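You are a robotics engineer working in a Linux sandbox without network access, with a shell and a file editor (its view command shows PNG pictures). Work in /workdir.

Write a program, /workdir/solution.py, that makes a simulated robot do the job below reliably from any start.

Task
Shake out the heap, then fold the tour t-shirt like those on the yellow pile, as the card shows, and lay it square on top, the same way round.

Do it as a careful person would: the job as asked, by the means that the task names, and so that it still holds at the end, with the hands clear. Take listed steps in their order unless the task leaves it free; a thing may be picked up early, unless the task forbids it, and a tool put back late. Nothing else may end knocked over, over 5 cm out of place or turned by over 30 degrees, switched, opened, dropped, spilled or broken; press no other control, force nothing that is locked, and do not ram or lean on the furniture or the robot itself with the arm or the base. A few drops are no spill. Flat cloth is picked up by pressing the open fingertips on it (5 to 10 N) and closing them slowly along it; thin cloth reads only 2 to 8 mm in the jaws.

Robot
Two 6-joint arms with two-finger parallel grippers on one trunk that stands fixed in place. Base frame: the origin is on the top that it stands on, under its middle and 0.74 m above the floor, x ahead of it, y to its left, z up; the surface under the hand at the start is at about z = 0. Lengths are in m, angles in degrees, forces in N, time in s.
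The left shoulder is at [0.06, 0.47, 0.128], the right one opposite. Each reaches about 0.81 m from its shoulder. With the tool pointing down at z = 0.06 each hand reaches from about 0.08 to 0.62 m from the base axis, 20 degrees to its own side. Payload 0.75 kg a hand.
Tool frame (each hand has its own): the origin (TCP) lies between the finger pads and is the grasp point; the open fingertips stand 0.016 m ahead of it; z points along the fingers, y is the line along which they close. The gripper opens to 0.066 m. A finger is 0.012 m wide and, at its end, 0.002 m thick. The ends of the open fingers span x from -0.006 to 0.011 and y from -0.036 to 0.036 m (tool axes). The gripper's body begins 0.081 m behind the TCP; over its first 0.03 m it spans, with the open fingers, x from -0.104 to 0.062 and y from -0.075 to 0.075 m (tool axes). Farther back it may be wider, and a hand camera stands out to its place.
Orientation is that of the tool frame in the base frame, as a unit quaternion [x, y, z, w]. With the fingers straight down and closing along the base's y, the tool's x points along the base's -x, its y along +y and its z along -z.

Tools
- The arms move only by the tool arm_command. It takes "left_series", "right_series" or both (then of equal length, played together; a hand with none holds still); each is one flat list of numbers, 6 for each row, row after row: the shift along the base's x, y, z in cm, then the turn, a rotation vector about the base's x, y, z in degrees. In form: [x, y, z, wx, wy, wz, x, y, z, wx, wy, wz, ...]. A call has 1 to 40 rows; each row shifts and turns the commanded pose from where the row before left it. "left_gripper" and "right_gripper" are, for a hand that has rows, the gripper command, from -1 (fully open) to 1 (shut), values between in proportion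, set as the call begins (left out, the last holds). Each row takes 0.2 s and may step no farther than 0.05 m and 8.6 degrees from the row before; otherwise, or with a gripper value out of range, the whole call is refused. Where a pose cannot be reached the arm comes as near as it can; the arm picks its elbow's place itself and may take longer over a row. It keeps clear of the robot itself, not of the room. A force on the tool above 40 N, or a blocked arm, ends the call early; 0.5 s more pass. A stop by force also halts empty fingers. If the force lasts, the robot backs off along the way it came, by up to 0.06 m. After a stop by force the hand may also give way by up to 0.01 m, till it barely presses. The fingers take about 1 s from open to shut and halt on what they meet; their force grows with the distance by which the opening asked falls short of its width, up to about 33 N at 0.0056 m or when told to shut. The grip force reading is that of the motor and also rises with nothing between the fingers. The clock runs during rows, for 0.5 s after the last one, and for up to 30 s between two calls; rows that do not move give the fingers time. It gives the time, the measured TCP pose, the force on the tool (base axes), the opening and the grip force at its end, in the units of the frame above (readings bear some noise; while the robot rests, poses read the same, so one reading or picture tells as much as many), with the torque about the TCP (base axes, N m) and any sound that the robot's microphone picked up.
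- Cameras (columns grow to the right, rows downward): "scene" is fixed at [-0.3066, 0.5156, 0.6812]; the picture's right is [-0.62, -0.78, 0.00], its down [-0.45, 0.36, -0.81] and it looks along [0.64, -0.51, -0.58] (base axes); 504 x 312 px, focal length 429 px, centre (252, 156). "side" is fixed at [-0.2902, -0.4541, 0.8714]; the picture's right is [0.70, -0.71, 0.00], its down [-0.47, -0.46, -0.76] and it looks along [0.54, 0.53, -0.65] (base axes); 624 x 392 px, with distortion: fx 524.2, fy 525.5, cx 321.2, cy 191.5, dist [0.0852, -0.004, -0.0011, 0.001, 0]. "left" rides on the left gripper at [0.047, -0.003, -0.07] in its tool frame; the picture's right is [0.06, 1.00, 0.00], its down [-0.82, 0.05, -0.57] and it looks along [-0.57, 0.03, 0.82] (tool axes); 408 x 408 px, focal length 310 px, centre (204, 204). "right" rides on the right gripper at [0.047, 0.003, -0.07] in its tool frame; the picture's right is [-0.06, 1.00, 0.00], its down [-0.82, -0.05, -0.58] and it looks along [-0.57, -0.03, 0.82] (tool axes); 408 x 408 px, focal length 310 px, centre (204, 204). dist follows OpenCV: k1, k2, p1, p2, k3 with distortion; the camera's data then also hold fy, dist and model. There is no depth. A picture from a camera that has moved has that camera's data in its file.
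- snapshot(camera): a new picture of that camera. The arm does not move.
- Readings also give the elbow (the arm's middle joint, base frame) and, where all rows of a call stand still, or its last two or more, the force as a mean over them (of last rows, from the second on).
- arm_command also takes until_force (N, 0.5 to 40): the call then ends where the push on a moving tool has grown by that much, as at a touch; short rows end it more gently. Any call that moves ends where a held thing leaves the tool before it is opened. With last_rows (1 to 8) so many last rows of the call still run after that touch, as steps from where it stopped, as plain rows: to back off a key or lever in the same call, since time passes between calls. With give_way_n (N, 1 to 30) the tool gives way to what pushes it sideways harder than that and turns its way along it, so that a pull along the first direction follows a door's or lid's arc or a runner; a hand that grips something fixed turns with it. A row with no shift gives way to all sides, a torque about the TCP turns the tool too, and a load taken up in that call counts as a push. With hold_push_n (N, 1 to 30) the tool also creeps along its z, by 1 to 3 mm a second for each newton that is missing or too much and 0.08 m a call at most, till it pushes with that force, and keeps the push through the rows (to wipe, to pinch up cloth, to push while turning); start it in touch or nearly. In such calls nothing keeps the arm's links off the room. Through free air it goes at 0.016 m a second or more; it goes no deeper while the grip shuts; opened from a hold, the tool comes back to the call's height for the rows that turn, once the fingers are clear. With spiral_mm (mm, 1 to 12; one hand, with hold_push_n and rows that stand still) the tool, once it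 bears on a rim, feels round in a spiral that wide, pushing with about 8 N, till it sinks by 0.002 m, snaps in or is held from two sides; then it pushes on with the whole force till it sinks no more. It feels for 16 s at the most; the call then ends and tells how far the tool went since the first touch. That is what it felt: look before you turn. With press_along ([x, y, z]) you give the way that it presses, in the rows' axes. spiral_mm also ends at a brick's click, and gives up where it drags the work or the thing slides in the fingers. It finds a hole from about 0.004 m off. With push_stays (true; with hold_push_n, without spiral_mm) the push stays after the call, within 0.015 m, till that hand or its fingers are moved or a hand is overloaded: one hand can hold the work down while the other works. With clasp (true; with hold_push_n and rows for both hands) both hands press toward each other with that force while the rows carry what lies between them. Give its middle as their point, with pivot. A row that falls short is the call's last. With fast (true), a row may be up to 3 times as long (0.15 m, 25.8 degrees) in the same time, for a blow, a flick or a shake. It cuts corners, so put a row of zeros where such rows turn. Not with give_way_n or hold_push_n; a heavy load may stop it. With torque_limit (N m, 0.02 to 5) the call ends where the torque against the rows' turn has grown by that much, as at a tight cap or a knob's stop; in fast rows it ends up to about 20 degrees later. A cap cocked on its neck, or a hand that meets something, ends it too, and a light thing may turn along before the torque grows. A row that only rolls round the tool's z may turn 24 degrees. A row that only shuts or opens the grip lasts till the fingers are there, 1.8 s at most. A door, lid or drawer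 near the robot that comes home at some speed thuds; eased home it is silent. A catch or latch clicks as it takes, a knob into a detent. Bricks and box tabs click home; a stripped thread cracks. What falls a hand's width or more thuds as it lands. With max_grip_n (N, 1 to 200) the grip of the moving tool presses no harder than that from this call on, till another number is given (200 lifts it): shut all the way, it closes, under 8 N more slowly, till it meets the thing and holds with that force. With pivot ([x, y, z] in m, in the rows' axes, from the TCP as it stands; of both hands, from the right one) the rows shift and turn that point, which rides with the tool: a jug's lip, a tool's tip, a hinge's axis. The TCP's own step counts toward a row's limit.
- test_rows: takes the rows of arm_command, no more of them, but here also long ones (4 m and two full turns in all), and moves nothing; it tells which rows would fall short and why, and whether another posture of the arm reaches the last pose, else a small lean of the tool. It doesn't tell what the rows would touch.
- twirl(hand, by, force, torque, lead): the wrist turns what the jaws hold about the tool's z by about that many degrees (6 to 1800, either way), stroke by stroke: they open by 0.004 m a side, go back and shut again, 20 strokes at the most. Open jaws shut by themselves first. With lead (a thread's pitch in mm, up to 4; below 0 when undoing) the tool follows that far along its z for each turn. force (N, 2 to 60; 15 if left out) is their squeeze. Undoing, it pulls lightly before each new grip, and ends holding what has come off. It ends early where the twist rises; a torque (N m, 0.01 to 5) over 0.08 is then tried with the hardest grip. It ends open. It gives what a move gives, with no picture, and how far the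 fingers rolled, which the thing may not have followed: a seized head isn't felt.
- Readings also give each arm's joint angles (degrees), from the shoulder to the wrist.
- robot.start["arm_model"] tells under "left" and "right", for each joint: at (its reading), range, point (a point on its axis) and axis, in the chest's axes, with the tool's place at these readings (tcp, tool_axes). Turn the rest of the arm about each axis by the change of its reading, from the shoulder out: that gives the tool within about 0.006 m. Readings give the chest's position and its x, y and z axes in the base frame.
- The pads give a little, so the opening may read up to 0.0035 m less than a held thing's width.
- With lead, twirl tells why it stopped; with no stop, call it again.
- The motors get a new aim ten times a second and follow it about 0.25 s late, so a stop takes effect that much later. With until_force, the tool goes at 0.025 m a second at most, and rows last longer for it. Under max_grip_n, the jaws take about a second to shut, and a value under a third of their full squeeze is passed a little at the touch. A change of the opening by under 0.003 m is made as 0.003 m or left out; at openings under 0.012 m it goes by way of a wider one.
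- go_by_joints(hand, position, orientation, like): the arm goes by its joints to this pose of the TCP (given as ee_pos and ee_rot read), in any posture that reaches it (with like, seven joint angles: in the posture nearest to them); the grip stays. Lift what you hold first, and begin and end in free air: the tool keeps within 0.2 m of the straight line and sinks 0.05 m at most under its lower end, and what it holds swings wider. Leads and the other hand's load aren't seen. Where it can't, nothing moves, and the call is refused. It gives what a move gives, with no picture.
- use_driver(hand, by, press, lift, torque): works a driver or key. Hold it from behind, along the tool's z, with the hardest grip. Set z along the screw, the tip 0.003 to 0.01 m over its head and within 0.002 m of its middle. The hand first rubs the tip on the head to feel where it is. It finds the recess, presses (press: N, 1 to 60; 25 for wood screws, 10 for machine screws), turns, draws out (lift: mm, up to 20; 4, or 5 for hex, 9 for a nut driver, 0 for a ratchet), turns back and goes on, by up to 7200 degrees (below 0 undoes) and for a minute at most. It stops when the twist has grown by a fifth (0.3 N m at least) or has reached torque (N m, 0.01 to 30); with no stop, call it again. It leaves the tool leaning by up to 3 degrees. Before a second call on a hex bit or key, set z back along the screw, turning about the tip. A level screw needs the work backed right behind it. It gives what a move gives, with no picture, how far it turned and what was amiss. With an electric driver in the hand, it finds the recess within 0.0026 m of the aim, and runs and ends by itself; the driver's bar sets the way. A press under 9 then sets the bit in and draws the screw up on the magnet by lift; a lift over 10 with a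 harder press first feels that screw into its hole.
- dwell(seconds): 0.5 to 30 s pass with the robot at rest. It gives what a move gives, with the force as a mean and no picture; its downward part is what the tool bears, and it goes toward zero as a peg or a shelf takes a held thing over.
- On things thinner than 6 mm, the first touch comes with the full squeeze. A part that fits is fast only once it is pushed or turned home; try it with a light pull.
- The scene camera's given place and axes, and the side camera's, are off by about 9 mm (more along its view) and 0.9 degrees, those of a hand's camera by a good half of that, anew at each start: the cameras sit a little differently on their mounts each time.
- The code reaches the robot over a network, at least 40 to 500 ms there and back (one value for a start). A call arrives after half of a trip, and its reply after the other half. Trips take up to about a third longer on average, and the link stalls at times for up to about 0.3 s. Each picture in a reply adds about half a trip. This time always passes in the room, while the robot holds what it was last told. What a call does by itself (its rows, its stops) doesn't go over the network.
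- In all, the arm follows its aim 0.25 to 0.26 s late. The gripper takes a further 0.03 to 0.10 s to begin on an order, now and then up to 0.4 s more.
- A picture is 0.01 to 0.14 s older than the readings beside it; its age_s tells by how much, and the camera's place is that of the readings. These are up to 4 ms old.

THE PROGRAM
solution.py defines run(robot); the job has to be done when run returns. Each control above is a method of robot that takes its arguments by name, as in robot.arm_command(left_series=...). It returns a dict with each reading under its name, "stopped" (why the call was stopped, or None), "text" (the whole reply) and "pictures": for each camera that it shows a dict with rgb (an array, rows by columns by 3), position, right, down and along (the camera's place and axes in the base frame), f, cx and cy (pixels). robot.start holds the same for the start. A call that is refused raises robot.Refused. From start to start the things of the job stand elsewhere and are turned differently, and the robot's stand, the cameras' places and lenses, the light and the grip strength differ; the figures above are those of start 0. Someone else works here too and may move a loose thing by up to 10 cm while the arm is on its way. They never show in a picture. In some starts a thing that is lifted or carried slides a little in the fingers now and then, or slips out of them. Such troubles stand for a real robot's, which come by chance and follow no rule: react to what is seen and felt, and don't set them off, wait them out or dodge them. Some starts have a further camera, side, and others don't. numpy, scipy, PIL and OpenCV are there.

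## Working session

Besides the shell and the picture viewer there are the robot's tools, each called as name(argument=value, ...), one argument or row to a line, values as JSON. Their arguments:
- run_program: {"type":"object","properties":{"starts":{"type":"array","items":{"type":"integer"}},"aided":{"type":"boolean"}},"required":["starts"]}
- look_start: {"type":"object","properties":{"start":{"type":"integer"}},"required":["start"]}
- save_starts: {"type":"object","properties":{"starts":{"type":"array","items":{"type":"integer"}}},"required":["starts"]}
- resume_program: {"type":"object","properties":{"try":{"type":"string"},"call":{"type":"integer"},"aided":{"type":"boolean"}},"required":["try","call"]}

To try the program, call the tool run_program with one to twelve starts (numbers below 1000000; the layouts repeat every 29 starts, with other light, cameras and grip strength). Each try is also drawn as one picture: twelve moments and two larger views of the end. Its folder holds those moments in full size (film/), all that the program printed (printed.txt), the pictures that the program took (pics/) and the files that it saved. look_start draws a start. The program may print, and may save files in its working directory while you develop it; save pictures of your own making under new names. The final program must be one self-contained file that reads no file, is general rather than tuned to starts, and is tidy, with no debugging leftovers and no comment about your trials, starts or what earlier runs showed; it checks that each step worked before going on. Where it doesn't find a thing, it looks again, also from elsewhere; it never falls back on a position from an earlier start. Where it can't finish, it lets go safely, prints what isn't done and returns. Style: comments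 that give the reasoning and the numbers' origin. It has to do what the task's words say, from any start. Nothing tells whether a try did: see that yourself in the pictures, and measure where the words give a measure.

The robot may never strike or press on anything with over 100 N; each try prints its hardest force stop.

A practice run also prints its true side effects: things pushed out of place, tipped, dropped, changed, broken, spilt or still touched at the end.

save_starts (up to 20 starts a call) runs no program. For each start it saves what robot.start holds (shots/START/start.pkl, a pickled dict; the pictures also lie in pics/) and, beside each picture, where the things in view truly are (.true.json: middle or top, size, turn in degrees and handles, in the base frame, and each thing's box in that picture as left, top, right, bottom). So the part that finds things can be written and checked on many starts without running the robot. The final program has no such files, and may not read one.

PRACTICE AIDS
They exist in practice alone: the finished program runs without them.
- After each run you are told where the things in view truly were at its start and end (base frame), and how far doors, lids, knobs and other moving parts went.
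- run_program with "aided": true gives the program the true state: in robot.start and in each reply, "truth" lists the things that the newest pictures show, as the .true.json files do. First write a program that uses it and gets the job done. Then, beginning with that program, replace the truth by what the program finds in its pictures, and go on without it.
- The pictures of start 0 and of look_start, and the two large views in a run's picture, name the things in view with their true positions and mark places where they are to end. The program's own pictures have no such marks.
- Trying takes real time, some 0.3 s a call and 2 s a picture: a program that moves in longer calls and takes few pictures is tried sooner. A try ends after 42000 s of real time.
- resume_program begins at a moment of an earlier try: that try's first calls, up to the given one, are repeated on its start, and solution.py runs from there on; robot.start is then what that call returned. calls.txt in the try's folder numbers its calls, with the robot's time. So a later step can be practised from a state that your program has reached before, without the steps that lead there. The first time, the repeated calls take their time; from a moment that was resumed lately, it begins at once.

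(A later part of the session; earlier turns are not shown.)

```bash
cd /workdir; cat src/20_cam.py src/40_see.py
```

```text
# ----------------------------------------------------------------- cameras

# The hand cameras' nominal place and axes (right, down, along) in the tool frame.
MOUNT = {hand: (np.array([0.047, -0.003 * s, -0.070]), rz(-3.46 * s) @ ry(-35.07) @ rz(90))
         for hand, s in (("left", 1), ("right", -1))}

# Maps of the table top: rows run toward -x, columns toward -y, over all that the hands reach.
CELL = 0.002
MAP_CORNER = np.array([0.76, 0.70])
MAP_SHAPE = (440, 640)


def map_xy(cells):
    """Table coordinates of map cells given as (column, row)."""
    return MAP_CORNER - CELL * np.asarray(cells, float)[..., ::-1]


def map_cell(xy):
    return ((MAP_CORNER - np.asarray(xy, float)[..., :2]) / CELL)[..., ::-1]


class Picture:
    """A picture without lens distortion, with the pose of its camera as given and as corrected."""

    def __init__(self, name, data, opening=FULL_OPENING):
        self.name, self.opening = name, opening
        # Pixel centres lie at whole numbers here, so the given centre moves by half a pixel.
        self.lens = np.array([[data["f"], 0, data["cx"] - 0.5],
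                              [0, data.get("fy", data["f"]), data["cy"] - 0.5], [0, 0, 1]])
        self.rgb = np.ascontiguousarray(data["rgb"], dtype=np.uint8)
        if data.get("dist") is not None:
            self.rgb = cv2.undistort(self.rgb, self.lens, np.asarray(data["dist"], float))
        u, _, vt = np.linalg.svd(np.column_stack([data["right"], data["down"], data["along"]]))
        self.given = np.asarray(data["position"], float), u @ vt
        self.pos, self.axes = self.given

    def project(self, points):
        p = (np.asarray(points) - self.pos) @ self.axes @ self.lens.T
        return p[..., :2] / np.maximum(p[..., 2:], 1e-4)

    def rays(self, pixels):
        p = (np.asarray(pixels, float) - self.lens[:2, 2]) / np.diag(self.lens)[:2]
        return p @ self.axes[:, :2].T + self.axes[:, 2]

    def on_plane(self, pixels, point=(0, 0, 0), normal=UP):
        d = self.rays(pixels)
        return self.pos + d * ((point - self.pos) @ normal / (d @ normal))[..., None]

    def onto(self, image, origin, column_step, row_step, shape):
        """The image as it falls on a plane in the room; nothing from behind the camera."""
        h = self.lens @ self.axes.T @ np.column_stack([column_step, row_step, origin - self.pos])
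        out = cv2.warpPerspective(image, h, shape[::-1], flags=cv2.INTER_LINEAR | cv2.WARP_INVERSE_MAP)
        out[h[2, 0] * np.arange(shape[1]) + h[2, 1] * np.arange(shape[0])[:, None] + h[2, 2] < 0.02] = 0
        return out

    def on_map(self, image, z=0.0):
        return self.onto(image, at(MAP_CORNER, z), (0, -CELL, 0), (-CELL, 0, 0), MAP_SHAPE)


def blur(image, sigma):
    return cv2.GaussianBlur(np.asarray(image, np.float32), (0, 0), sigma)


def disc(radius):
    return cv2.getStructuringElement(cv2.MORPH_ELLIPSE, (2 * radius + 1, 2 * radius + 1))


def grow(mask, radius):
    return cv2.dilate(mask.astype(np.uint8), disc(radius)) > 0


def shrink(mask, radius):
    return cv2.erode(mask.astype(np.uint8), disc(radius)) > 0


def grain(picture):
    """The wood's grain as a map of even contrast, and where bare wood is seen."""
    top = picture.on_map(picture.rgb).astype(np.float32) + 1
    soft = blur(top, 1)
    saturation = 1 - soft[..., 2] / soft[..., 0]
    # Robot, card and floor are grey; of the rest, the wood is the least saturated large part.
    wood = (saturation > 0.25) & (soft[..., 0] > 50)
    if wood.any():
        wood &= abs(saturation - np.percentile(saturation[wood], 35)) < 0.1
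    wood = shrink(wood, 3).astype(np.float32)
    shade = np.log(top[..., 1] + top[..., 2] + top[..., 0]) * wood
    band = (blur(shade, 0.9) / (blur(wood, 0.9) + 1e-3) - blur(shade, 4) / (blur(wood, 4) + 1e-3)) * wood
    return band / np.sqrt(cv2.blur(band * band, (27, 27)) + 1e-5), wood


def grain_matches(first, second, search, most=40, half=24):
    """Table points in two grain maps that show the same patch of wood, search cells apart at most."""
    shared = cv2.blur(first[1] * second[1], (2 * half, 2 * half))
    edge = half + search
    spots = np.argwhere(shared[edge:-edge:half, edge:-edge:half] > 0.75) * half + edge
    found = []
    for r, c in spots[np.linspace(0, len(spots) - 1, min(most, len(spots))).astype(int)]:
        score = cv2.matchTemplate(second[0][r - edge:r + edge, c - edge:c + edge],
                                  first[0][r - half:r + half, c - half:c + half], cv2.TM_CCOEFF_NORMED)
        i, j = np.unravel_index(score.argmax(), score.shape)
        if score[i, j] > 0.5 and 0 < min(i, j) and max(i, j) < 2 * search:
            peak = [0.5 * (s[0] - s[2]) / (s[0] - 2 * s[1] + s[2] - 1e-9)
                    for s in (score[i, j - 1:j + 2], score[i - 1:i + 2, j])]
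            found.append([at(map_xy((c, r)), 0), at(map_xy(np.array([c + j, r + i]) - search + peak), 0)])
    return np.array(found).reshape(-1, 2, 3)


def table_point_slopes(picture, pixels):
    """Table points under pixels, and their change with the camera's shift (m) and turn (degrees)."""
    points = picture.on_plane(pixels)
    arm = points - picture.pos
    moved = np.concatenate([np.broadcast_to(np.eye(3), (len(arm), 3, 3)),
                            np.radians(np.cross(np.eye(3), arm[:, None]))], axis=1)
    slopes = moved[..., :2] - moved[..., 2:] * (arm[:, None, :2] / arm[:, None, 2:])
    return points[:, :2], slopes.transpose(0, 2, 1)


def fingertip_pixels(pictures):
    """For each open finger, the innermost column and the topmost row of its dark outline."""
    red = np.median([p.rgb[..., 0] for p in pictures], axis=0).astype(np.float32)
    # Open fingers come in from both sides at mid height and leave the middle free.
    level = (np.median(red[100:180, 140:270]) + np.median(red[190:230, np.r_[15:45, 363:393]])) / 2
    parts = cv2.connectedComponents((cv2.resize(red, None, fx=4, fy=4) < level).astype(np.uint8))[1]
    found = []
    for sign, column in ((1, 30), (-1, 378)):
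        v, u = (np.array(np.nonzero(parts == parts[4 * 205, 4 * column])) + 0.5) / 4 - 0.5
        found += [sign * np.sort(sign * u)[-20:].mean(), np.sort(v)[:20].mean()]
    return np.array(found)


class Calibration:
    """What is off in the arms' readings and the cameras' mounts, found from the wood's grain.

    All cameras see the same table top, so all their maps of it have to agree. The
    unknowns of an arm are its joints' zeros, a shift of the whole arm and its
    camera's mount; those of a fixed camera are its shift and turn. Their spreads (degrees
    and metres) follow the tolerances in the robot's description.
    """
    ARM_SPREAD = np.r_[0.4, 0.25, 0.25, 2.5, 1.5, 1.5, [0.0015] * 3, [0.005] * 3, [0.4] * 3]
    FIXED_SPREAD = np.r_[[0.007] * 3, [0.7] * 3]
    PLAY = np.r_[[0.0005] * 3, [0.1] * 3]     # what is left over in any one hand picture

    def __init__(self, names):
        self.errors = {n: np.zeros(len(self.ARM_SPREAD) if n in HANDS else 6) for n in names}

    def true_tool(self, hand, pos, axes, e=None):
        """Where the tool truly is when it reads pos and axes."""
        e = self.errors[hand] if e is None else e
        q = joints(hand, pos, axes)
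        true_pos, true_axes = links(hand, q + e[:6])[2:]
        return pos + true_pos - links(hand, q)[2] + e[6:9], true_axes

    def reading_for(self, hand, pos, axes):
        """What the tool has to read in order to be truly at pos and axes."""
        read_pos, read_axes = pos, axes
        for _ in range(2):
            got_pos, got_axes = self.true_tool(hand, read_pos, read_axes)
            read_pos, read_axes = read_pos + pos - got_pos, axes @ got_axes.T @ read_axes
        return read_pos, read_axes

    def mount(self, hand, e=None):
        e = self.errors[hand] if e is None else e
        return MOUNT[hand][0] + e[9:12], turn(e[12:]) @ MOUNT[hand][1]

    def camera(self, picture, e=None):
        e = self.errors[picture.name] if e is None else e
        pos, axes = picture.given
        if picture.name not in HANDS:
            return pos + e[:3], turn(e[3:]) @ axes
        tool = axes @ MOUNT[picture.name][1].T
        pos, tool = self.true_tool(picture.name, pos - tool @ MOUNT[picture.name][0], tool, e)
        offset, axes = self.mount(picture.name, e)
        return pos + tool @ offset, tool @ axes

    def correct(self, picture):
        picture.pos, picture.axes = self.camera(picture)
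        return picture

    def tip_pixels(self, picture, e):
        """What fingertip_pixels should give: the two corners of each finger's 12 mm wide end."""
        offset, axes = self.mount(picture.name, e)
        corners = np.array([[x, y * FULL_OPENING / 2, TIP] for y in (-1, 1) for x in (-0.004, 0.008)])
        p = (corners - offset) @ axes @ picture.lens.T
        return p[[0, 1, 2, 3], [0, 1, 0, 1]] / p[:, 2]

    def fit(self, pictures):
        """Adjust all unknowns to the pictures; returns the number of matches and their median miss."""
        tips = {h: fingertip_pixels([p for p in pictures if p.name == h]) for h in HANDS}
        play = np.zeros((len(pictures), 6))
        # 6 degrees seen from 0.4 m are 21 cells; once roughly fitted, a short search is safer.
        for search in (22, 6):
            maps = [grain(p) for p in pictures]
            pairs = []
            for i, first in enumerate(pictures):
                for j, second in enumerate(pictures[:i]):
                    m = grain_matches(maps[i], maps[j], search)
                    if len(m) > 2:
                        pairs.append((i, first.project(m[:, 0]), j, second.project(m[:, 1])))
            if not pairs:
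                return 0, np.inf
            for tolerance in np.geomspace(search * CELL / 2, 0.001, 5):
                misses = self.improve(pictures, pairs, tips, play, tolerance)
        return len(misses), float(np.median(misses))

    def improve(self, pictures, pairs, tips, play, tolerance):
        """One Gauss-Newton step, in which matches that miss by more than the tolerance count little."""
        names, n = list(self.errors), 6 * len(pictures)
        ends = n + np.cumsum([len(self.errors[k]) for k in names])
        part = {k: slice(end - len(self.errors[k]), end) for k, end in zip(names, ends)}
        spread = np.concatenate([self.PLAY * (1 if p.name in HANDS else 0.01) for p in pictures]
                                + [self.ARM_SPREAD if k in HANDS else self.FIXED_SPREAD for k in names])
        chain = np.eye(n, len(spread)) * spread    # camera poses by unknowns, in units of their spread
        for i, p in enumerate(pictures):
            pos, axes = self.camera(p)
            moved = [self.camera(p, self.errors[p.name] + d) for d in np.diag(0.1 * spread[part[p.name]])]
            chain[6 * i:6 * i + 6, part[p.name]] = 10 * np.hstack(
                [[m[0] - pos for m in moved], turn_vector([m[1] @ axes.T for m in moved])]).T
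        normal, pull, misses = np.zeros((n, n)), np.zeros(n), []
        for i, first, j, second in pairs:
            (a, da), (b, db) = table_point_slopes(pictures[i], first), table_point_slopes(pictures[j], second)
            misses += list(length(a - b))
            weight = 1 / np.hypot(tolerance, length(a - b))
            slopes = (np.concatenate([da, -db], axis=2) * weight[:, None, None]).reshape(-1, 12)
            index = np.r_[6 * i:6 * i + 6, 6 * j:6 * j + 6]
            normal[np.ix_(index, index)] += slopes.T @ slopes
            pull[index] += slopes.T @ ((a - b) * weight[:, None]).ravel()
        state = np.concatenate([play.ravel()] + [self.errors[k] for k in names]) / spread
        normal, pull = chain.T @ normal @ chain + np.eye(len(state)), chain.T @ pull + state
        for hand in HANDS:
            p, e = next(p for p in pictures if p.name == hand), self.errors[hand]
            now = self.tip_pixels(p, e)
            slopes = 10 * np.array([self.tip_pixels(p, e + d) - now for d in np.diag(0.1 * self.ARM_SPREAD)]).T
            if abs(now - tips[hand]).max() < 60:    # farther off than any mount: not the fingers
                normal[part[hand], part[hand]] += slopes.T @ slopes / 4
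                pull[part[hand]] += slopes.T @ (now - tips[hand]) / 4
        state = (state - np.linalg.solve(normal, pull)) * spread
        play[:] = state[:n].reshape(-1, 6)
        self.errors = {k: state[part[k]] for k in names}
        for p, rest in zip(pictures, play):
            pos, axes = self.camera(p)
            p.pos, p.axes = pos + rest[:3], turn(rest[3:]) @ axes
        return misses
# ------------------------------------------------------------------ seeing

GRID = map_xy(np.indices(MAP_SHAPE)[::-1].transpose(1, 2, 0))     # table coordinates of all map cells


def yellowness(rgb):
    """Log of green over blue, which shade leaves alone: grey 0, wood near 0.4, the shirts over 0.7."""
    soft = blur(rgb, 0.7) + 6
    return np.log(soft[..., 1] / soft[..., 2])


def polygon(corners):
    mask = np.zeros(MAP_SHAPE, np.uint8)
    cv2.fillPoly(mask, [np.round(map_cell(corners) * 16).astype(np.int32)], 1, shift=4)
    return mask > 0


def patches(mask):
    """The connected parts of a mask with their holes filled, largest first."""
    outlines = cv2.findContours(mask.astype(np.uint8), cv2.RETR_EXTERNAL, cv2.CHAIN_APPROX_NONE)[0]
    return [cv2.drawContours(np.zeros(mask.shape, np.uint8), [c], 0, 1, -1) > 0
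            for c in sorted(outlines, key=cv2.contourArea, reverse=True)[:6] if cv2.contourArea(c) > 50]


def outline(mask):
    found = cv2.findContours(mask.astype(np.uint8), cv2.RETR_EXTERNAL, cv2.CHAIN_APPROX_NONE)[0]
    return map_xy(max(found, key=len)[:, 0])


def area(mask):
    return mask.sum() * CELL**2


class Eyes:
    """Takes pictures and tells cloth from wood in them."""

    def __init__(self, arms):
        self.arms = arms
        self.fixed = [n for n in arms.robot.start["pictures"] if n not in HANDS]
        self.wood = {}

    def snap(self, *names):
        shots = [Picture(n, self.arms.robot.snapshot(camera=n)["pictures"][n]) for n in names]
        return [self.arms.calibration.correct(p) for p in shots]

    def learn_wood(self, pictures):
        """Each camera has its own colour cast: take the commonest tint within the arms' reach."""
        near = length(GRID - (0.3, 0.0)) < 0.33
        for name in {p.name for p in pictures}:
            tints = np.concatenate([p.on_map(yellowness(p.rgb))[near] for p in pictures if p.name == name])
            counts, edges = np.histogram(tints, np.arange(0.24, 0.6, 0.02))
            self.wood[name] = edges[counts.argmax()] + 0.01

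    def top(self, pictures, z=0.004):
        return Top([(p, yellowness(p.rgb) - self.wood[p.name]) for p in pictures], z)


class Top:
    """The table from above, put together from pictures as if all in them lay at the height z."""

    def __init__(self, views, z):
        total, tint = np.full(MAP_SHAPE, 1e-6, np.float32), np.zeros(MAP_SHAPE, np.float32)
        self.rgb = np.zeros(MAP_SHAPE + (3,), np.float32)
        self.bare = np.zeros(MAP_SHAPE, bool)
        for picture, excess in views:
            # Robot, card and print are greyer than wood; their blurred rims would pass for wood.
            clear = picture.on_map(shrink(excess > -0.11, 3).astype(np.float32), z) > 0.99
            here = picture.on_map(excess, z)
            self.bare |= clear & (here < 0.1)
            # The steepest view counts by far the most, as it shifts raised cloth the least.
            weight = clear * np.exp(-5 * length(GRID - picture.pos[:2]) / picture.pos[2]).astype(np.float32)
            total += weight
            tint += weight * here
            self.rgb += weight[..., None] * picture.on_map(picture.rgb, z)
        self.seen = total > 2e-6
        self.rgb /= total[..., None]
        self.yellow = tint / total > 0.19     # halfway between wood and cloth


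class Room:
    """What the hands have to keep clear of: the card, the cameras' post and the arms' own feet."""
    # Points on the outside of a gripper, from the extents in the robot's description.
    GRIPPER = np.array([[x, y, z] for z in (-0.081, -0.111) for x, y in
                        ((0.062, 0), (-0.104, -0.02), (-0.104, 0.02), (-0.025, -0.075), (-0.025, 0.075),
                         (0.025, -0.075), (0.025, 0.075))] + [[0, -0.04, TIP], [0, 0.04, TIP]])

    def __init__(self, top):
        # The card is what hides the wood beyond the work area; it leans back by 20 degrees.
        self.card = ~grow(top.seen, 3) & (GRID[..., 0] > 0.42) & (abs(GRID[..., 1]) < 0.42)
        foot = GRID[::4, ::4][self.card[::4, ::4]]
        self.cloud = cKDTree([at(p + (0.34 * z, 0), z) for z in np.arange(0, 0.28, 0.018) for p in foot])

    def gap(self, hand, pose):
        axes = axes_of(hand, pose)
        elbow, wrist = links(hand, joints(hand, pose[:3], axes))[:2]
        body = pose[:3] + self.GRIPPER @ axes.T
        arm = np.vstack([np.linspace(elbow, wrist, 8), np.linspace(wrist, pose[:3] - 0.1 * axes[:, 2], 3)])
        points, radii = np.vstack([body, arm]), np.r_[np.zeros(len(body)), np.full(len(arm), 0.035)]
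        post = length(points[:, :2]) - np.where(points[:, 2] < 0.07, 0.05, 0.025)
        own = length(body[:, :2] - SHOULDER[hand][:2])[body[:, 2] < 0.19] - 0.085
        return min((np.minimum(self.cloud.query(points)[0], post) - radii).min(), own.min(initial=1))
```

```bash
cd /workdir; cat dev/runA.py dev/logged.py dev/lib.py dev/tryA.py dev/many.py
```

```text
SURVEY={'left':[((.3,.3,.25),-20,0,0),((.33,.1,.22),-10,0,0),((.33,.1,.22),0,0,-80),((.42,.38,.4),30,0,-165),((.42,.2,.42),30,0,-165),((.22,.12,.4),30,0,-165)],
        'right':[((.3,-.35,.25),-20,0,0),((.3,-.2,.22),-10,0,0),((.3,-.2,.22),0,0,80),((.35,-.15,.4),30,0,165),((.13,-.22,.4),30,0,165),((.25,-.2,.4),35,0,165)]}
LOOK={'left':place((.31,.2,.47),35,0,-165),'right':place((.28,-.06,.46),52,0,165)}
PARK={'left':place((.35,.42,.3),0,0,-90),'right':place((.33,-.33,.3),0,0,90)}
class Job:
    def __init__(s,robot,V):
        s.r=robot; s.V=V; s.a=Arms(robot); s.e=Eyes(s.a); s.n=0
    def note(s,*a,**k): s.r.note(*a,**k)
    def shirt(s): return s.r.truth['tour t-shirt']
    def survey(s):
        P=[]
        for l,r in zip(*SURVEY.values()):
            s.a.move().to({'left':place(*l),'right':place(*r)}).run(); P+=s.e.snap(*HANDS)
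        P+=s.e.snap(*s.e.fixed); fit=s.a.calibration.fit(P); s.e.learn_wood(P); s.note('cal',fit=fit,errors=s.a.calibration.errors,wood=s.e.wood)
        for h in HANDS: s.a.pose[h]=pose_of(h,*s.a.calibration.true_tool(h,*s.a.aim[h]))
        T=s.e.top([p for p in P if p.name in HANDS]); p=s.r.truth['folded tour t-shirt']
        s.pile=np.array(p['centre'][:2]); s.pile_dir=p['yaw']+90
        s.pile_mask=polygon(s.pile+np.array([[1,1],[1,-1],[-1,-1],[-1,1]])*[.135,.122]@rz(s.pile_dir)[:2,:2].T)
        solid=Room(T).card; s.solid=solid; s.R=Room(T); s.room=cv2.distanceTransform((~solid).astype(np.uint8),cv2.DIST_L2,5)*CELL
        return s.cloth(T)
    def clear(s,xy): c=map_cell(xy).astype(int); return s.room[c[1],c[0]]
    def cloth(s,T): return patches(shrink(grow(T.yellow&~s.pile_mask&~s.solid,2),2))[0]
    def look(s,tag,hands=HANDS,open_=True):
        m=s.a.move()
        if open_: m.wait(.4).to({h:s.a.pose[h][:3]+[0,0,.05] for h in hands},CALM)
        m.to({h:np.r_[s.a.pose[h][:2]*.8+LOOK[h][:2]*.2,.2] for h in hands},rows=2).to({h:LOOK[h] for h in hands}).run({h:FULL_OPENING for h in hands})
        P=s.e.snap(*hands); s.note('look',tag,truth=s.shirt()); return s.cloth(s.e.top(P))
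    def pinch(s,poses,tag,opening=FULL_OPENING,z=0):
        """poses: touching the table"""
        V=s.V; m=s.a.move(); up=lambda d:{h:p+[0,0,d+z,0,0,0] for h,p in poses.items()}
        m.to(up(.07)).to(up(.012),rows=2).to(up(-V['depth']),rows=1).wait(.2); st=m.run({h:opening for h in poses})
        f0={h:s.a.reply[h+'_force'] for h in poses}
        if V['pics']: s.e.snap(*poses)
        kw=dict(hold_push_n=V['push']) if V['push'] and not z else {}
        st2=s.a.move().wait(np.ceil(opening/.066*3)*.2+(.4 if kw else 0)).run({h:0 for h in poses},**kw)
        s.note('pinch',tag,poses=poses,f0=f0,f1={h:s.a.reply[h+'_force'] for h in poses},w={h:s.a.width(h) for h in poses},st=(st,st2))
        s.e.snap(*poses)
    def held(s,*hands):
        s.note('held',w={h:s.a.width(h) for h in hands},stop=s.a.reply['stopped']); return all(s.a.holds(h) for h in hands)
    def shake(s,m,hands,d):
        for i in range(s.V['shakes']): m.by(-np.array(d),hands,rows=1).by(np.array(d),hands,rows=1)
        return m
    def drag_lay(s,end,tag,back=False):
        x=min(.34,.2+s.clear((.2,0))-.16); A,B=(np.array([.40,.44]),np.array([x-.02,-.05])) if back else (np.array([x,-.04]),np.array([x+.04,.47])); roll=np.clip(s.a.pose['left'][5],-120,0)
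        top=place(at(A,.56),40,0,roll)
        m=s.a.move().by(UP*.06,['left'],CALM).to({'left':top,'right':PARK['right']}); s.shake(m,['left'],s.V['shake']); m.wait(.4).run()
        if not s.held('left'): return False
        s.e.snap(*s.e.fixed); s.note('hang',tag,truth=s.shirt())
        m=s.a.move().to({'left':place(at(A+(B-A)*.15,.4),30,0,roll)},.4).to({'left':place(at(A+(B-A)*.5,.2),0,0,roll)},.4)
        m.to({'left':at(A+(B-A)*.85,.07),**end},.4).to({'left':at(B,.035)},CALM).run()
        return s.held('left')
    def tip(s,mask,origin,inset):
        o=outline(mask); t=o[np.argmax(length(o-origin[:2]))]; return s.corner(mask,t,inset)
    def corner(s,mask,t,inset):
        near=mask&(length(GRID-t)<.055); d=unit(GRID[near].mean(0)-t); return t+d*inset,heading(d)+90
    def pose(s,h,xy,closing,**k):
        p=pinch_pose(h,xy,closing,s.R,roll_near=-60 if h=='left' else 60,**k)
        if p is None: raise Trouble('reach %s %s'%(h,xy))
        return p
    def unfold(s,mask):
        V=s.V
        for i in range(3):
            c=GRID[mask].mean(0); s.pinch({'left':s.pose('left',c,0,slack=90)},'heap',z=V['heap_z']-.02*i)
            if s.drag_lay({},'heap'): break
            mask=s.look('heap miss',['left'])
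        else: raise Trouble('heap')
        end=s.a.pose['left']; mask=s.look('lay1',['left'])
        if V['quick']: return mask
        for i in range(3):
            s.pinch({'left':s.pose('left',*s.tip(mask,end,V['inset']+.012*i))},'tip1')
            s.a.move().by(UP*.07,['left'],CALM).run()
            if s.held('left') and s.drag_lay({'right':viewing('right',(.34,-.14,.27),(.37,.04,0),-35)},'tip1'): break
            mask=s.look('tip miss',['left'])
        else: raise Trouble('tip1')
        for i in range(3):
            mask=s.cloth(s.e.top(s.e.snap('right'))); s.note('look','lay2',truth=s.shirt())
            xy,cl=s.tip(mask,s.a.pose['left'],V['inset']+.012*i); s.pinch({'right':s.pose('right',xy,cl,slack=60)},'tip2')
            span=length(xy-s.a.pose['left'][:2]); s.a.move().by(UP*.05,['right'],CALM).run()
            if s.held('right'): break
            s.a.move().to({'right':viewing('right',(.34,-.14,.27),(.37,.04,0),-35)}).run({'right':FULL_OPENING})
        else: raise Trouble('tip2')
        span+=V['stretch']; xr=min(.44,.2+s.clear((.2,-.1))-.085); d=toward(85)*span; r=np.array([xr,min(-.06,.38-span),0])
        at2=lambda dx,z:{'right':r+[dx,0,z],'left':r+d+[dx,0,z]}
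        m=s.a.move().to(at2(-.1,.38),.4); s.shake(m,HANDS,(.08,0,.06)).to(at2(-.22,.33),.4).wait(.2).to(at2(-.03,.07),.3).to(at2(0,.03),CALM).run(); s.held(*HANDS)
        return s.look('diagonal')
    def hem_hold(s,mask,far):
        V=s.V
        for i in range(4):
            C=np.array(s.shirt()['own_corners'])[:2,:2]; C=C[np.argsort(-length(C-SHOULDER['right'][:2]))]; g=[s.corner(mask,c,V['inset']+.006*i) for c in C]
            o=outline(mask); deep=[length(o-c).min() for c in C]; s.note('hems',C=C,deep=deep)
            if pinch_pose('right',*g[1],s.R,slack=60) is None or length(C[0]-C[1])<.17 or (max(deep)>.05 and i==0 and s.n==0):
                k=int(np.argmin(deep)); s.pinch({'left':s.pose('left',*g[k],slack=90)},'fetch'); s.a.move().by(UP*.07,['left'],CALM).to({'right':PARK['right']}).run()
                if s.held('left'): s.drag_lay({},'fetch',True)
                mask=s.look('fetch'); continue
            s.pinch({h:s.pose(h,*k,slack=60) for h,k in zip(HANDS,g)},'hem'); s.a.move().by(UP*.06,speed=CALM).run()
            if s.held(*HANDS): break
            mask=s.look('hem miss')
        else: raise Trouble('hem')
        s.n+=1
        half=max(length(C[0]-C[1]),V['W'])/2-V['inset']*.7+V['stretch']/2; phi=V['phi']; a=toward(phi); goal=phi+(-90 if far=='left' else 90)
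        centre=np.array([V['x'],-.01,0]); h0=heading(s.a.pose['left'][:2]-s.a.pose['right'][:2]); r0={h:s.a.pose[h][5]-bearing(h,s.a.pose[h]) for h in HANDS}
        def both(c,hd,z):
            o={}
            for h,k in(('left',1),('right',-1)):
                p=at(c+k*half*toward(hd),z); o[h]=place(p,0,0,np.clip(r0[h]+bearing(h,p)-(hd-h0),-160,160))
            return o
        mid=np.array([.3,.03,0]); m=s.a.move().to(both(mid+[0,.05,0],(h0+90)/2,.3),.4).to(both(mid,90,.55),.4); s.shake(m,HANDS,(.07,0,.07)).wait(.4).run()
        s.e.snap(*s.e.fixed); s.note('hang','hem',truth=s.shirt())
        m=s.a.move()
        for k in(1/3,2/3,1): m.to(both(mid+(centre-mid)*k,90+(goal-90)*k,.55-.03*k),.4)
        m.wait(.4)
        for t,z in V['fling']: m.to(both(centre+a*t,goal,z),rows=1)
        m.run(); s.held(*HANDS); return s.look('hem lay')
    def frame(s):
        t=s.shirt(); C=np.array(t['own_corners'])[:,:2]; o=C[:2].mean(0); a=unit(np.array(t['neck'][:2])-o); n=np.array([a[1],-a[0]]); return o,a,n,C,t
    def edge(s,h,p,outward,opening,scoop=0):
        """pinch across an edge at p"""
        V=s.V; xy=p-outward*V['edge_in']; return s.pose(h,xy,heading(outward),slack=50,scoop=scoop),xy
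    def arc(s,pairs,z_end,tag,lift=.55,back=None):
        m=s.a.move(); S={h:s.a.pose[h].copy() for h in pairs}
        def pose(h,xy,z): p=at(xy,z); return place(p,0,0,np.clip(S[h][5]+bearing(h,p)-bearing(h,S[h]),-168,168))
        n=7 if back is None else 9
        if back is not None:
            m.to({h:pose(h,a,.07) for h,(a,b) in pairs.items()},CALM).to({h:pose(h,a+back[0],back[1]) for h,(a,b) in pairs.items()},CALM).wait(.2)
            for k in np.linspace(0,1,n+1)[1:]: m.to({h:pose(h,(a+back[0])*(1-k)+b*k,z_end+TIP+(back[1]-z_end-TIP)*(1-k**3)+.03*np.sin(np.pi*k)) for h,(a,b) in pairs.items()},rows=1)
        else:
            for k in np.linspace(0,np.pi,n+1)[1:]:
                m.to({h:pose(h,a+(b-a)*(1-np.cos(k))/2,TIP+z_end*k/np.pi+(length(b-a)*lift/2+.012)*np.sin(k)) for h,(a,b) in pairs.items()},rows=1)
        m.run(); s.held(*pairs); s.e.snap(*pairs); s.a.move().wait(.2).run({h:s.V['release'] for h in pairs})
        s.a.move().by(UP*.05,list(pairs),CALM).run({h:s.V['release'] for h in pairs}); return s.look(tag,open_=False)
    def fold(s,mask):
        V=s.V; o,a,n,C,t=s.frame(); half=length(C[0]-C[1])/2; L=length(np.array(t['neck'][:2])-o); s.note('dims',half=half,L=L,span=length(C[2]-C[3]))
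        for k in(1,-1):
            o2,a2,n2,C,t=s.frame(); hem=C[np.argmax(k*C[:2]@n)]; tip=C[2+np.argmax(k*C[2:]@n)]
            pr,r=s.edge('right',hem+a*.03,k*n,V['open'],V['scoop']); l,cl=s.corner(mask,tip,V['inset']); pl=s.pose('left',l,cl,slack=60)
            s.pinch({'left':pl,'right':pr},'side',V['open']); mirror=lambda p:p-2*n*((p-o)@n-k*.1)
            mask=s.arc({'left':(l,mirror(l)),'right':(r,mirror(r)-k*n*V['over'])},.008,'side%d'%k)
        t=s.shirt(); neck=np.array(t['neck'][:2]); P=GRID[mask]; v=(P-o)@a; top=np.percentile(v,99.7); u=(P[(v>.02)&(v<.1)]-o)@n; mid=(np.percentile(u,1)+np.percentile(u,99))/2; o=o+n*mid
        shift=(o+a*top/2)[1]+.04; g={h:s.edge(h,o+n*k*.078,-a,V['open']) for h,k in(('left',1),('right',-1))}
        s.pinch({h:p for h,(p,_) in g.items()},'hem fold',V['open']); rad=top/2; bz=.16
        back=-a*(shift-(rad+.02-np.sqrt((rad+.02)**2-bz**2)))
        mask=s.arc({h:(xy,xy+a*(top-shift-.02-2*V['edge_in'])) for h,(_,xy) in g.items()},.012,'hem fold',back=(back,bz))
        P=GRID[mask]; v=(P-o)@a; top=np.percentile(v,99.5); u=(P[v>top-.1]-o)@n; o=o+n*(np.percentile(u,1)+np.percentile(u,99))/2+a*top
        g={h:s.pose(h,o+n*k*.075-a*V['bundle_in'],phi,slack=50) for h,k,phi in(('left',1,heading(a)+V['bundle_turn']),('right',-1,heading(a)-V['bundle_turn']))}
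        s.pinch(g,'bundle'); h0=heading(n); r0={h:s.a.pose[h][5]-bearing(h,s.a.pose[h]) for h in HANDS}; pa=toward(s.pile_dir)
        def both(c,hd,z):
            o={}
            for h,k in(('left',1),('right',-1)):
                p=at(c[:2]+k*.078*toward(hd)[:2],z); o[h]=place(p,0,0,np.clip(r0[h]+bearing(h,p)-(hd-h0),-165,165))
            return o
        end=at(s.pile,0)+pa*(.115-V['bundle_in']); first=end-pa*.19; first+=pa*max(0,.11-(first+.078*toward(s.pile_dir+90))[0]); goal=s.pile_dir+90
        m=s.a.move().to(both(o-a*.03,h0,.08),CALM).to(both(o-a*.12,h0,.2),CALM).to(both(o-a*.2,h0,.33),CALM).run(); s.held(*HANDS); s.e.snap(*s.e.fixed); s.note('hang','bundle',truth=s.shirt())
        m=s.a.move().to(both((first[:2]+o-a*.2)/2,(goal+h0)/2,.33),CALM).to(both(first,goal,.31),CALM).wait(.4).to(both(first+pa*.02,goal,.25),CALM).to(both((first+end)/2+pa*.03,goal,.16),CALM).to(both(end,goal,.075),CALM).run(); s.held(*HANDS)
        s.a.move().wait(.4).by(UP*.06+pa*.02,speed=CALM).to({'left':PARK['left'],'right':place(at(s.pile+[.02,.04],.42),35,0,165)}).run({h:FULL_OPENING for h in HANDS}); s.e.snap('right',*s.e.fixed); s.note('look','done',truth=s.shirt())
    def run(s):
        mask=s.survey()
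        if not s.V.get('flat'):
            mask=s.unfold(mask)
            for i in range(3):
                mask=s.hem_hold(mask,s.V['far']); o,a,n,C,t=s.frame()
                if t['lies_open']>.85 and length(C[0]-C[1])>.24 and abs(heading(a)-80)<30: break
                if s.r.t>s.V['t_max']: raise Trouble('not flat')
            else: raise Trouble('not flat')
        else: mask=s.look('flat')
        s.fold(mask)
BASE=dict(quick=False,depth=.003,push=0,pics=False,shakes=3,shake=(0,.06,.12),heap_z=.045,inset=.03,stretch=.01,W=.29,phi=80,x=.28,far='left',
    fling=[(-.02,.52),(.10,.50),(.22,.42),(.26,.32),(.21,.22),(.14,.15),(.08,.10),(.03,.06),(0,.04),(-.02,.03)],edge_in=.012,open=.045,scoop=0,over=0,release=.03,bundle_in=.025,bundle_turn=0,t_max=130)
import os,pickle,time
class Logged:
    """Wraps the robot: every call goes to log.pkl (a stream of pickles)."""
    def __init__(s,robot,path='log.pkl'):
        s.r=robot; s.start=robot.start; s.Refused=robot.Refused; s.f=open(path,'wb'); s.truth={}; s.t=0; s.put('start',{},robot.start)
    def put(s,kind,args,r):
        s.t=r.get('time_s',s.t); r=dict(r)
        for t in r.get('truth') or []:
            k=t['name']
            if not(k.startswith('folded') and t['centre'][2]<.02): s.truth[k]=t
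        r['pictures']={k:{**p,'rgb':cv2.imencode('.jpg',np.ascontiguousarray(p['rgb']),[1,98,cv2.IMWRITE_JPEG_SAMPLING_FACTOR,cv2.IMWRITE_JPEG_SAMPLING_FACTOR_444])[1]} for k,p in (r.get('pictures') or {}).items()}
        pickle.dump((kind,s.t,time.time(),args,r),s.f); s.f.flush()
    def note(s,*a,**k):
        pickle.dump(('note',s.t,time.time(),a,k),s.f); s.f.flush()
    def __getattr__(s,name):
        fn=getattr(s.r,name)
        def call(**k):
            r=fn(**k); s.put(name,k,r); return r
        return call
def read_log(path):
    f=open(path,'rb'); o=[]
    while True:
        try: e=pickle.load(f)
        except Exception: return o
        if e[0]!='note':
            for p in e[4]['pictures'].values(): p['rgb']=cv2.imdecode(p['rgb'],1)
        o.append(e)
import os
os.environ.setdefault('OPENBLAS_NUM_THREADS','1')
import glob,pickle,json,sys,time
for _f in sorted(glob.glob('/workdir/src/[1-8]*.py')): exec(compile(open(_f).read(),_f,'exec'))
np.set_printoptions(precision=3,suppress=True,linewidth=220)
sys.path.insert(0,'/workdir/dev')
from m import mont
exec(open('/workdir/dev/logged.py').read())
from fake import *
import traceback
exec(open('/workdir/dev/runA.py').read())
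n=int(sys.argv[1]); V={**BASE,**eval('dict(%s)'%(sys.argv[2] if len(sys.argv)>2 else ''))}
Calibration.fit=lambda s,P:(0,0)
t0=time.time(); F=Fake(n,film=True,c=V.get('c',.016),flat=V.get('flat')); F.fdt=V.get('fdt',1.5); R=Logged(F,'/tmp/log%d.pkl'%n)
try: Job(R,V).run()
except Exception: traceback.print_exc()
print(F.c.crossings(),F.t,time.time()-t0,F.warn)
for e in read_log('/tmp/log%d.pkl'%n):
    if e[0]=='note' and e[3][0] in('hems','dims'): print(str(e[4]).replace('\n',''))
    if e[0]=='note' and e[3][0] in('look',): print('%.1f'%e[1],*e[3],'%.2f'%e[4]['truth']['lies_open'] if 'truth' in e[4] else e[4]['w'],end=' | ')
mont(F.film[V.get('f0',0):][:40],'/workdir/view/t%d.jpg'%n,10,226) if len(F.film)>24 else mont(F.film,'/workdir/view/t%d.jpg'%n,6,340)
# usage: many.py tag starts "variant"
from fake import *
import traceback,multiprocessing as mp
from cloth import quick
exec(open('/workdir/dev/runA.py').read())
Calibration.fit=lambda s,P:(0,0)
V={**BASE,**eval('dict(%s)'%(sys.argv[2] if len(sys.argv)>2 else ''))}
def one(n):
    F=Fake(n%29,seed=n//29,c=V.get('c',.016),flat=V.get('flat')); R=Logged(F,'/tmp/log%d.pkl'%n); ims=[]; txt=[]; note=R.note
    def note2(*a,**k):
        note(*a,**k)
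        if a[0]=='look':
            im=quick(F.c,centre=(.3,.1,0),sc=300,size=230); cv2.putText(im,'%d %s %.2f'%(n,a[1],k['truth']['lies_open']),(2,12),0,.45,(255,255,255),1); ims.append(im)
            if a[1]==V.get('until'): raise Trouble('until')
    R.note=note2
    try: Job(R,V).run()
    except Trouble as e: txt.append(str(e))
    except Exception: txt.append(traceback.format_exc()[-400:])
    print(n,'t%.0f x%d'%(F.t,F.c.crossings()),*F.grabs,F.warn,*txt,flush=True); return ims
with mp.Pool(2,maxtasksperchild=1) as p: out=p.map(one,eval(sys.argv[1]),1)
k=min(7,max(map(len,out))); mont([i for o in out for i in (o[-k:]+[o[0]*0]*k)[:k]],'/workdir/view/a.jpg',k*max(1,7//k),230)
```

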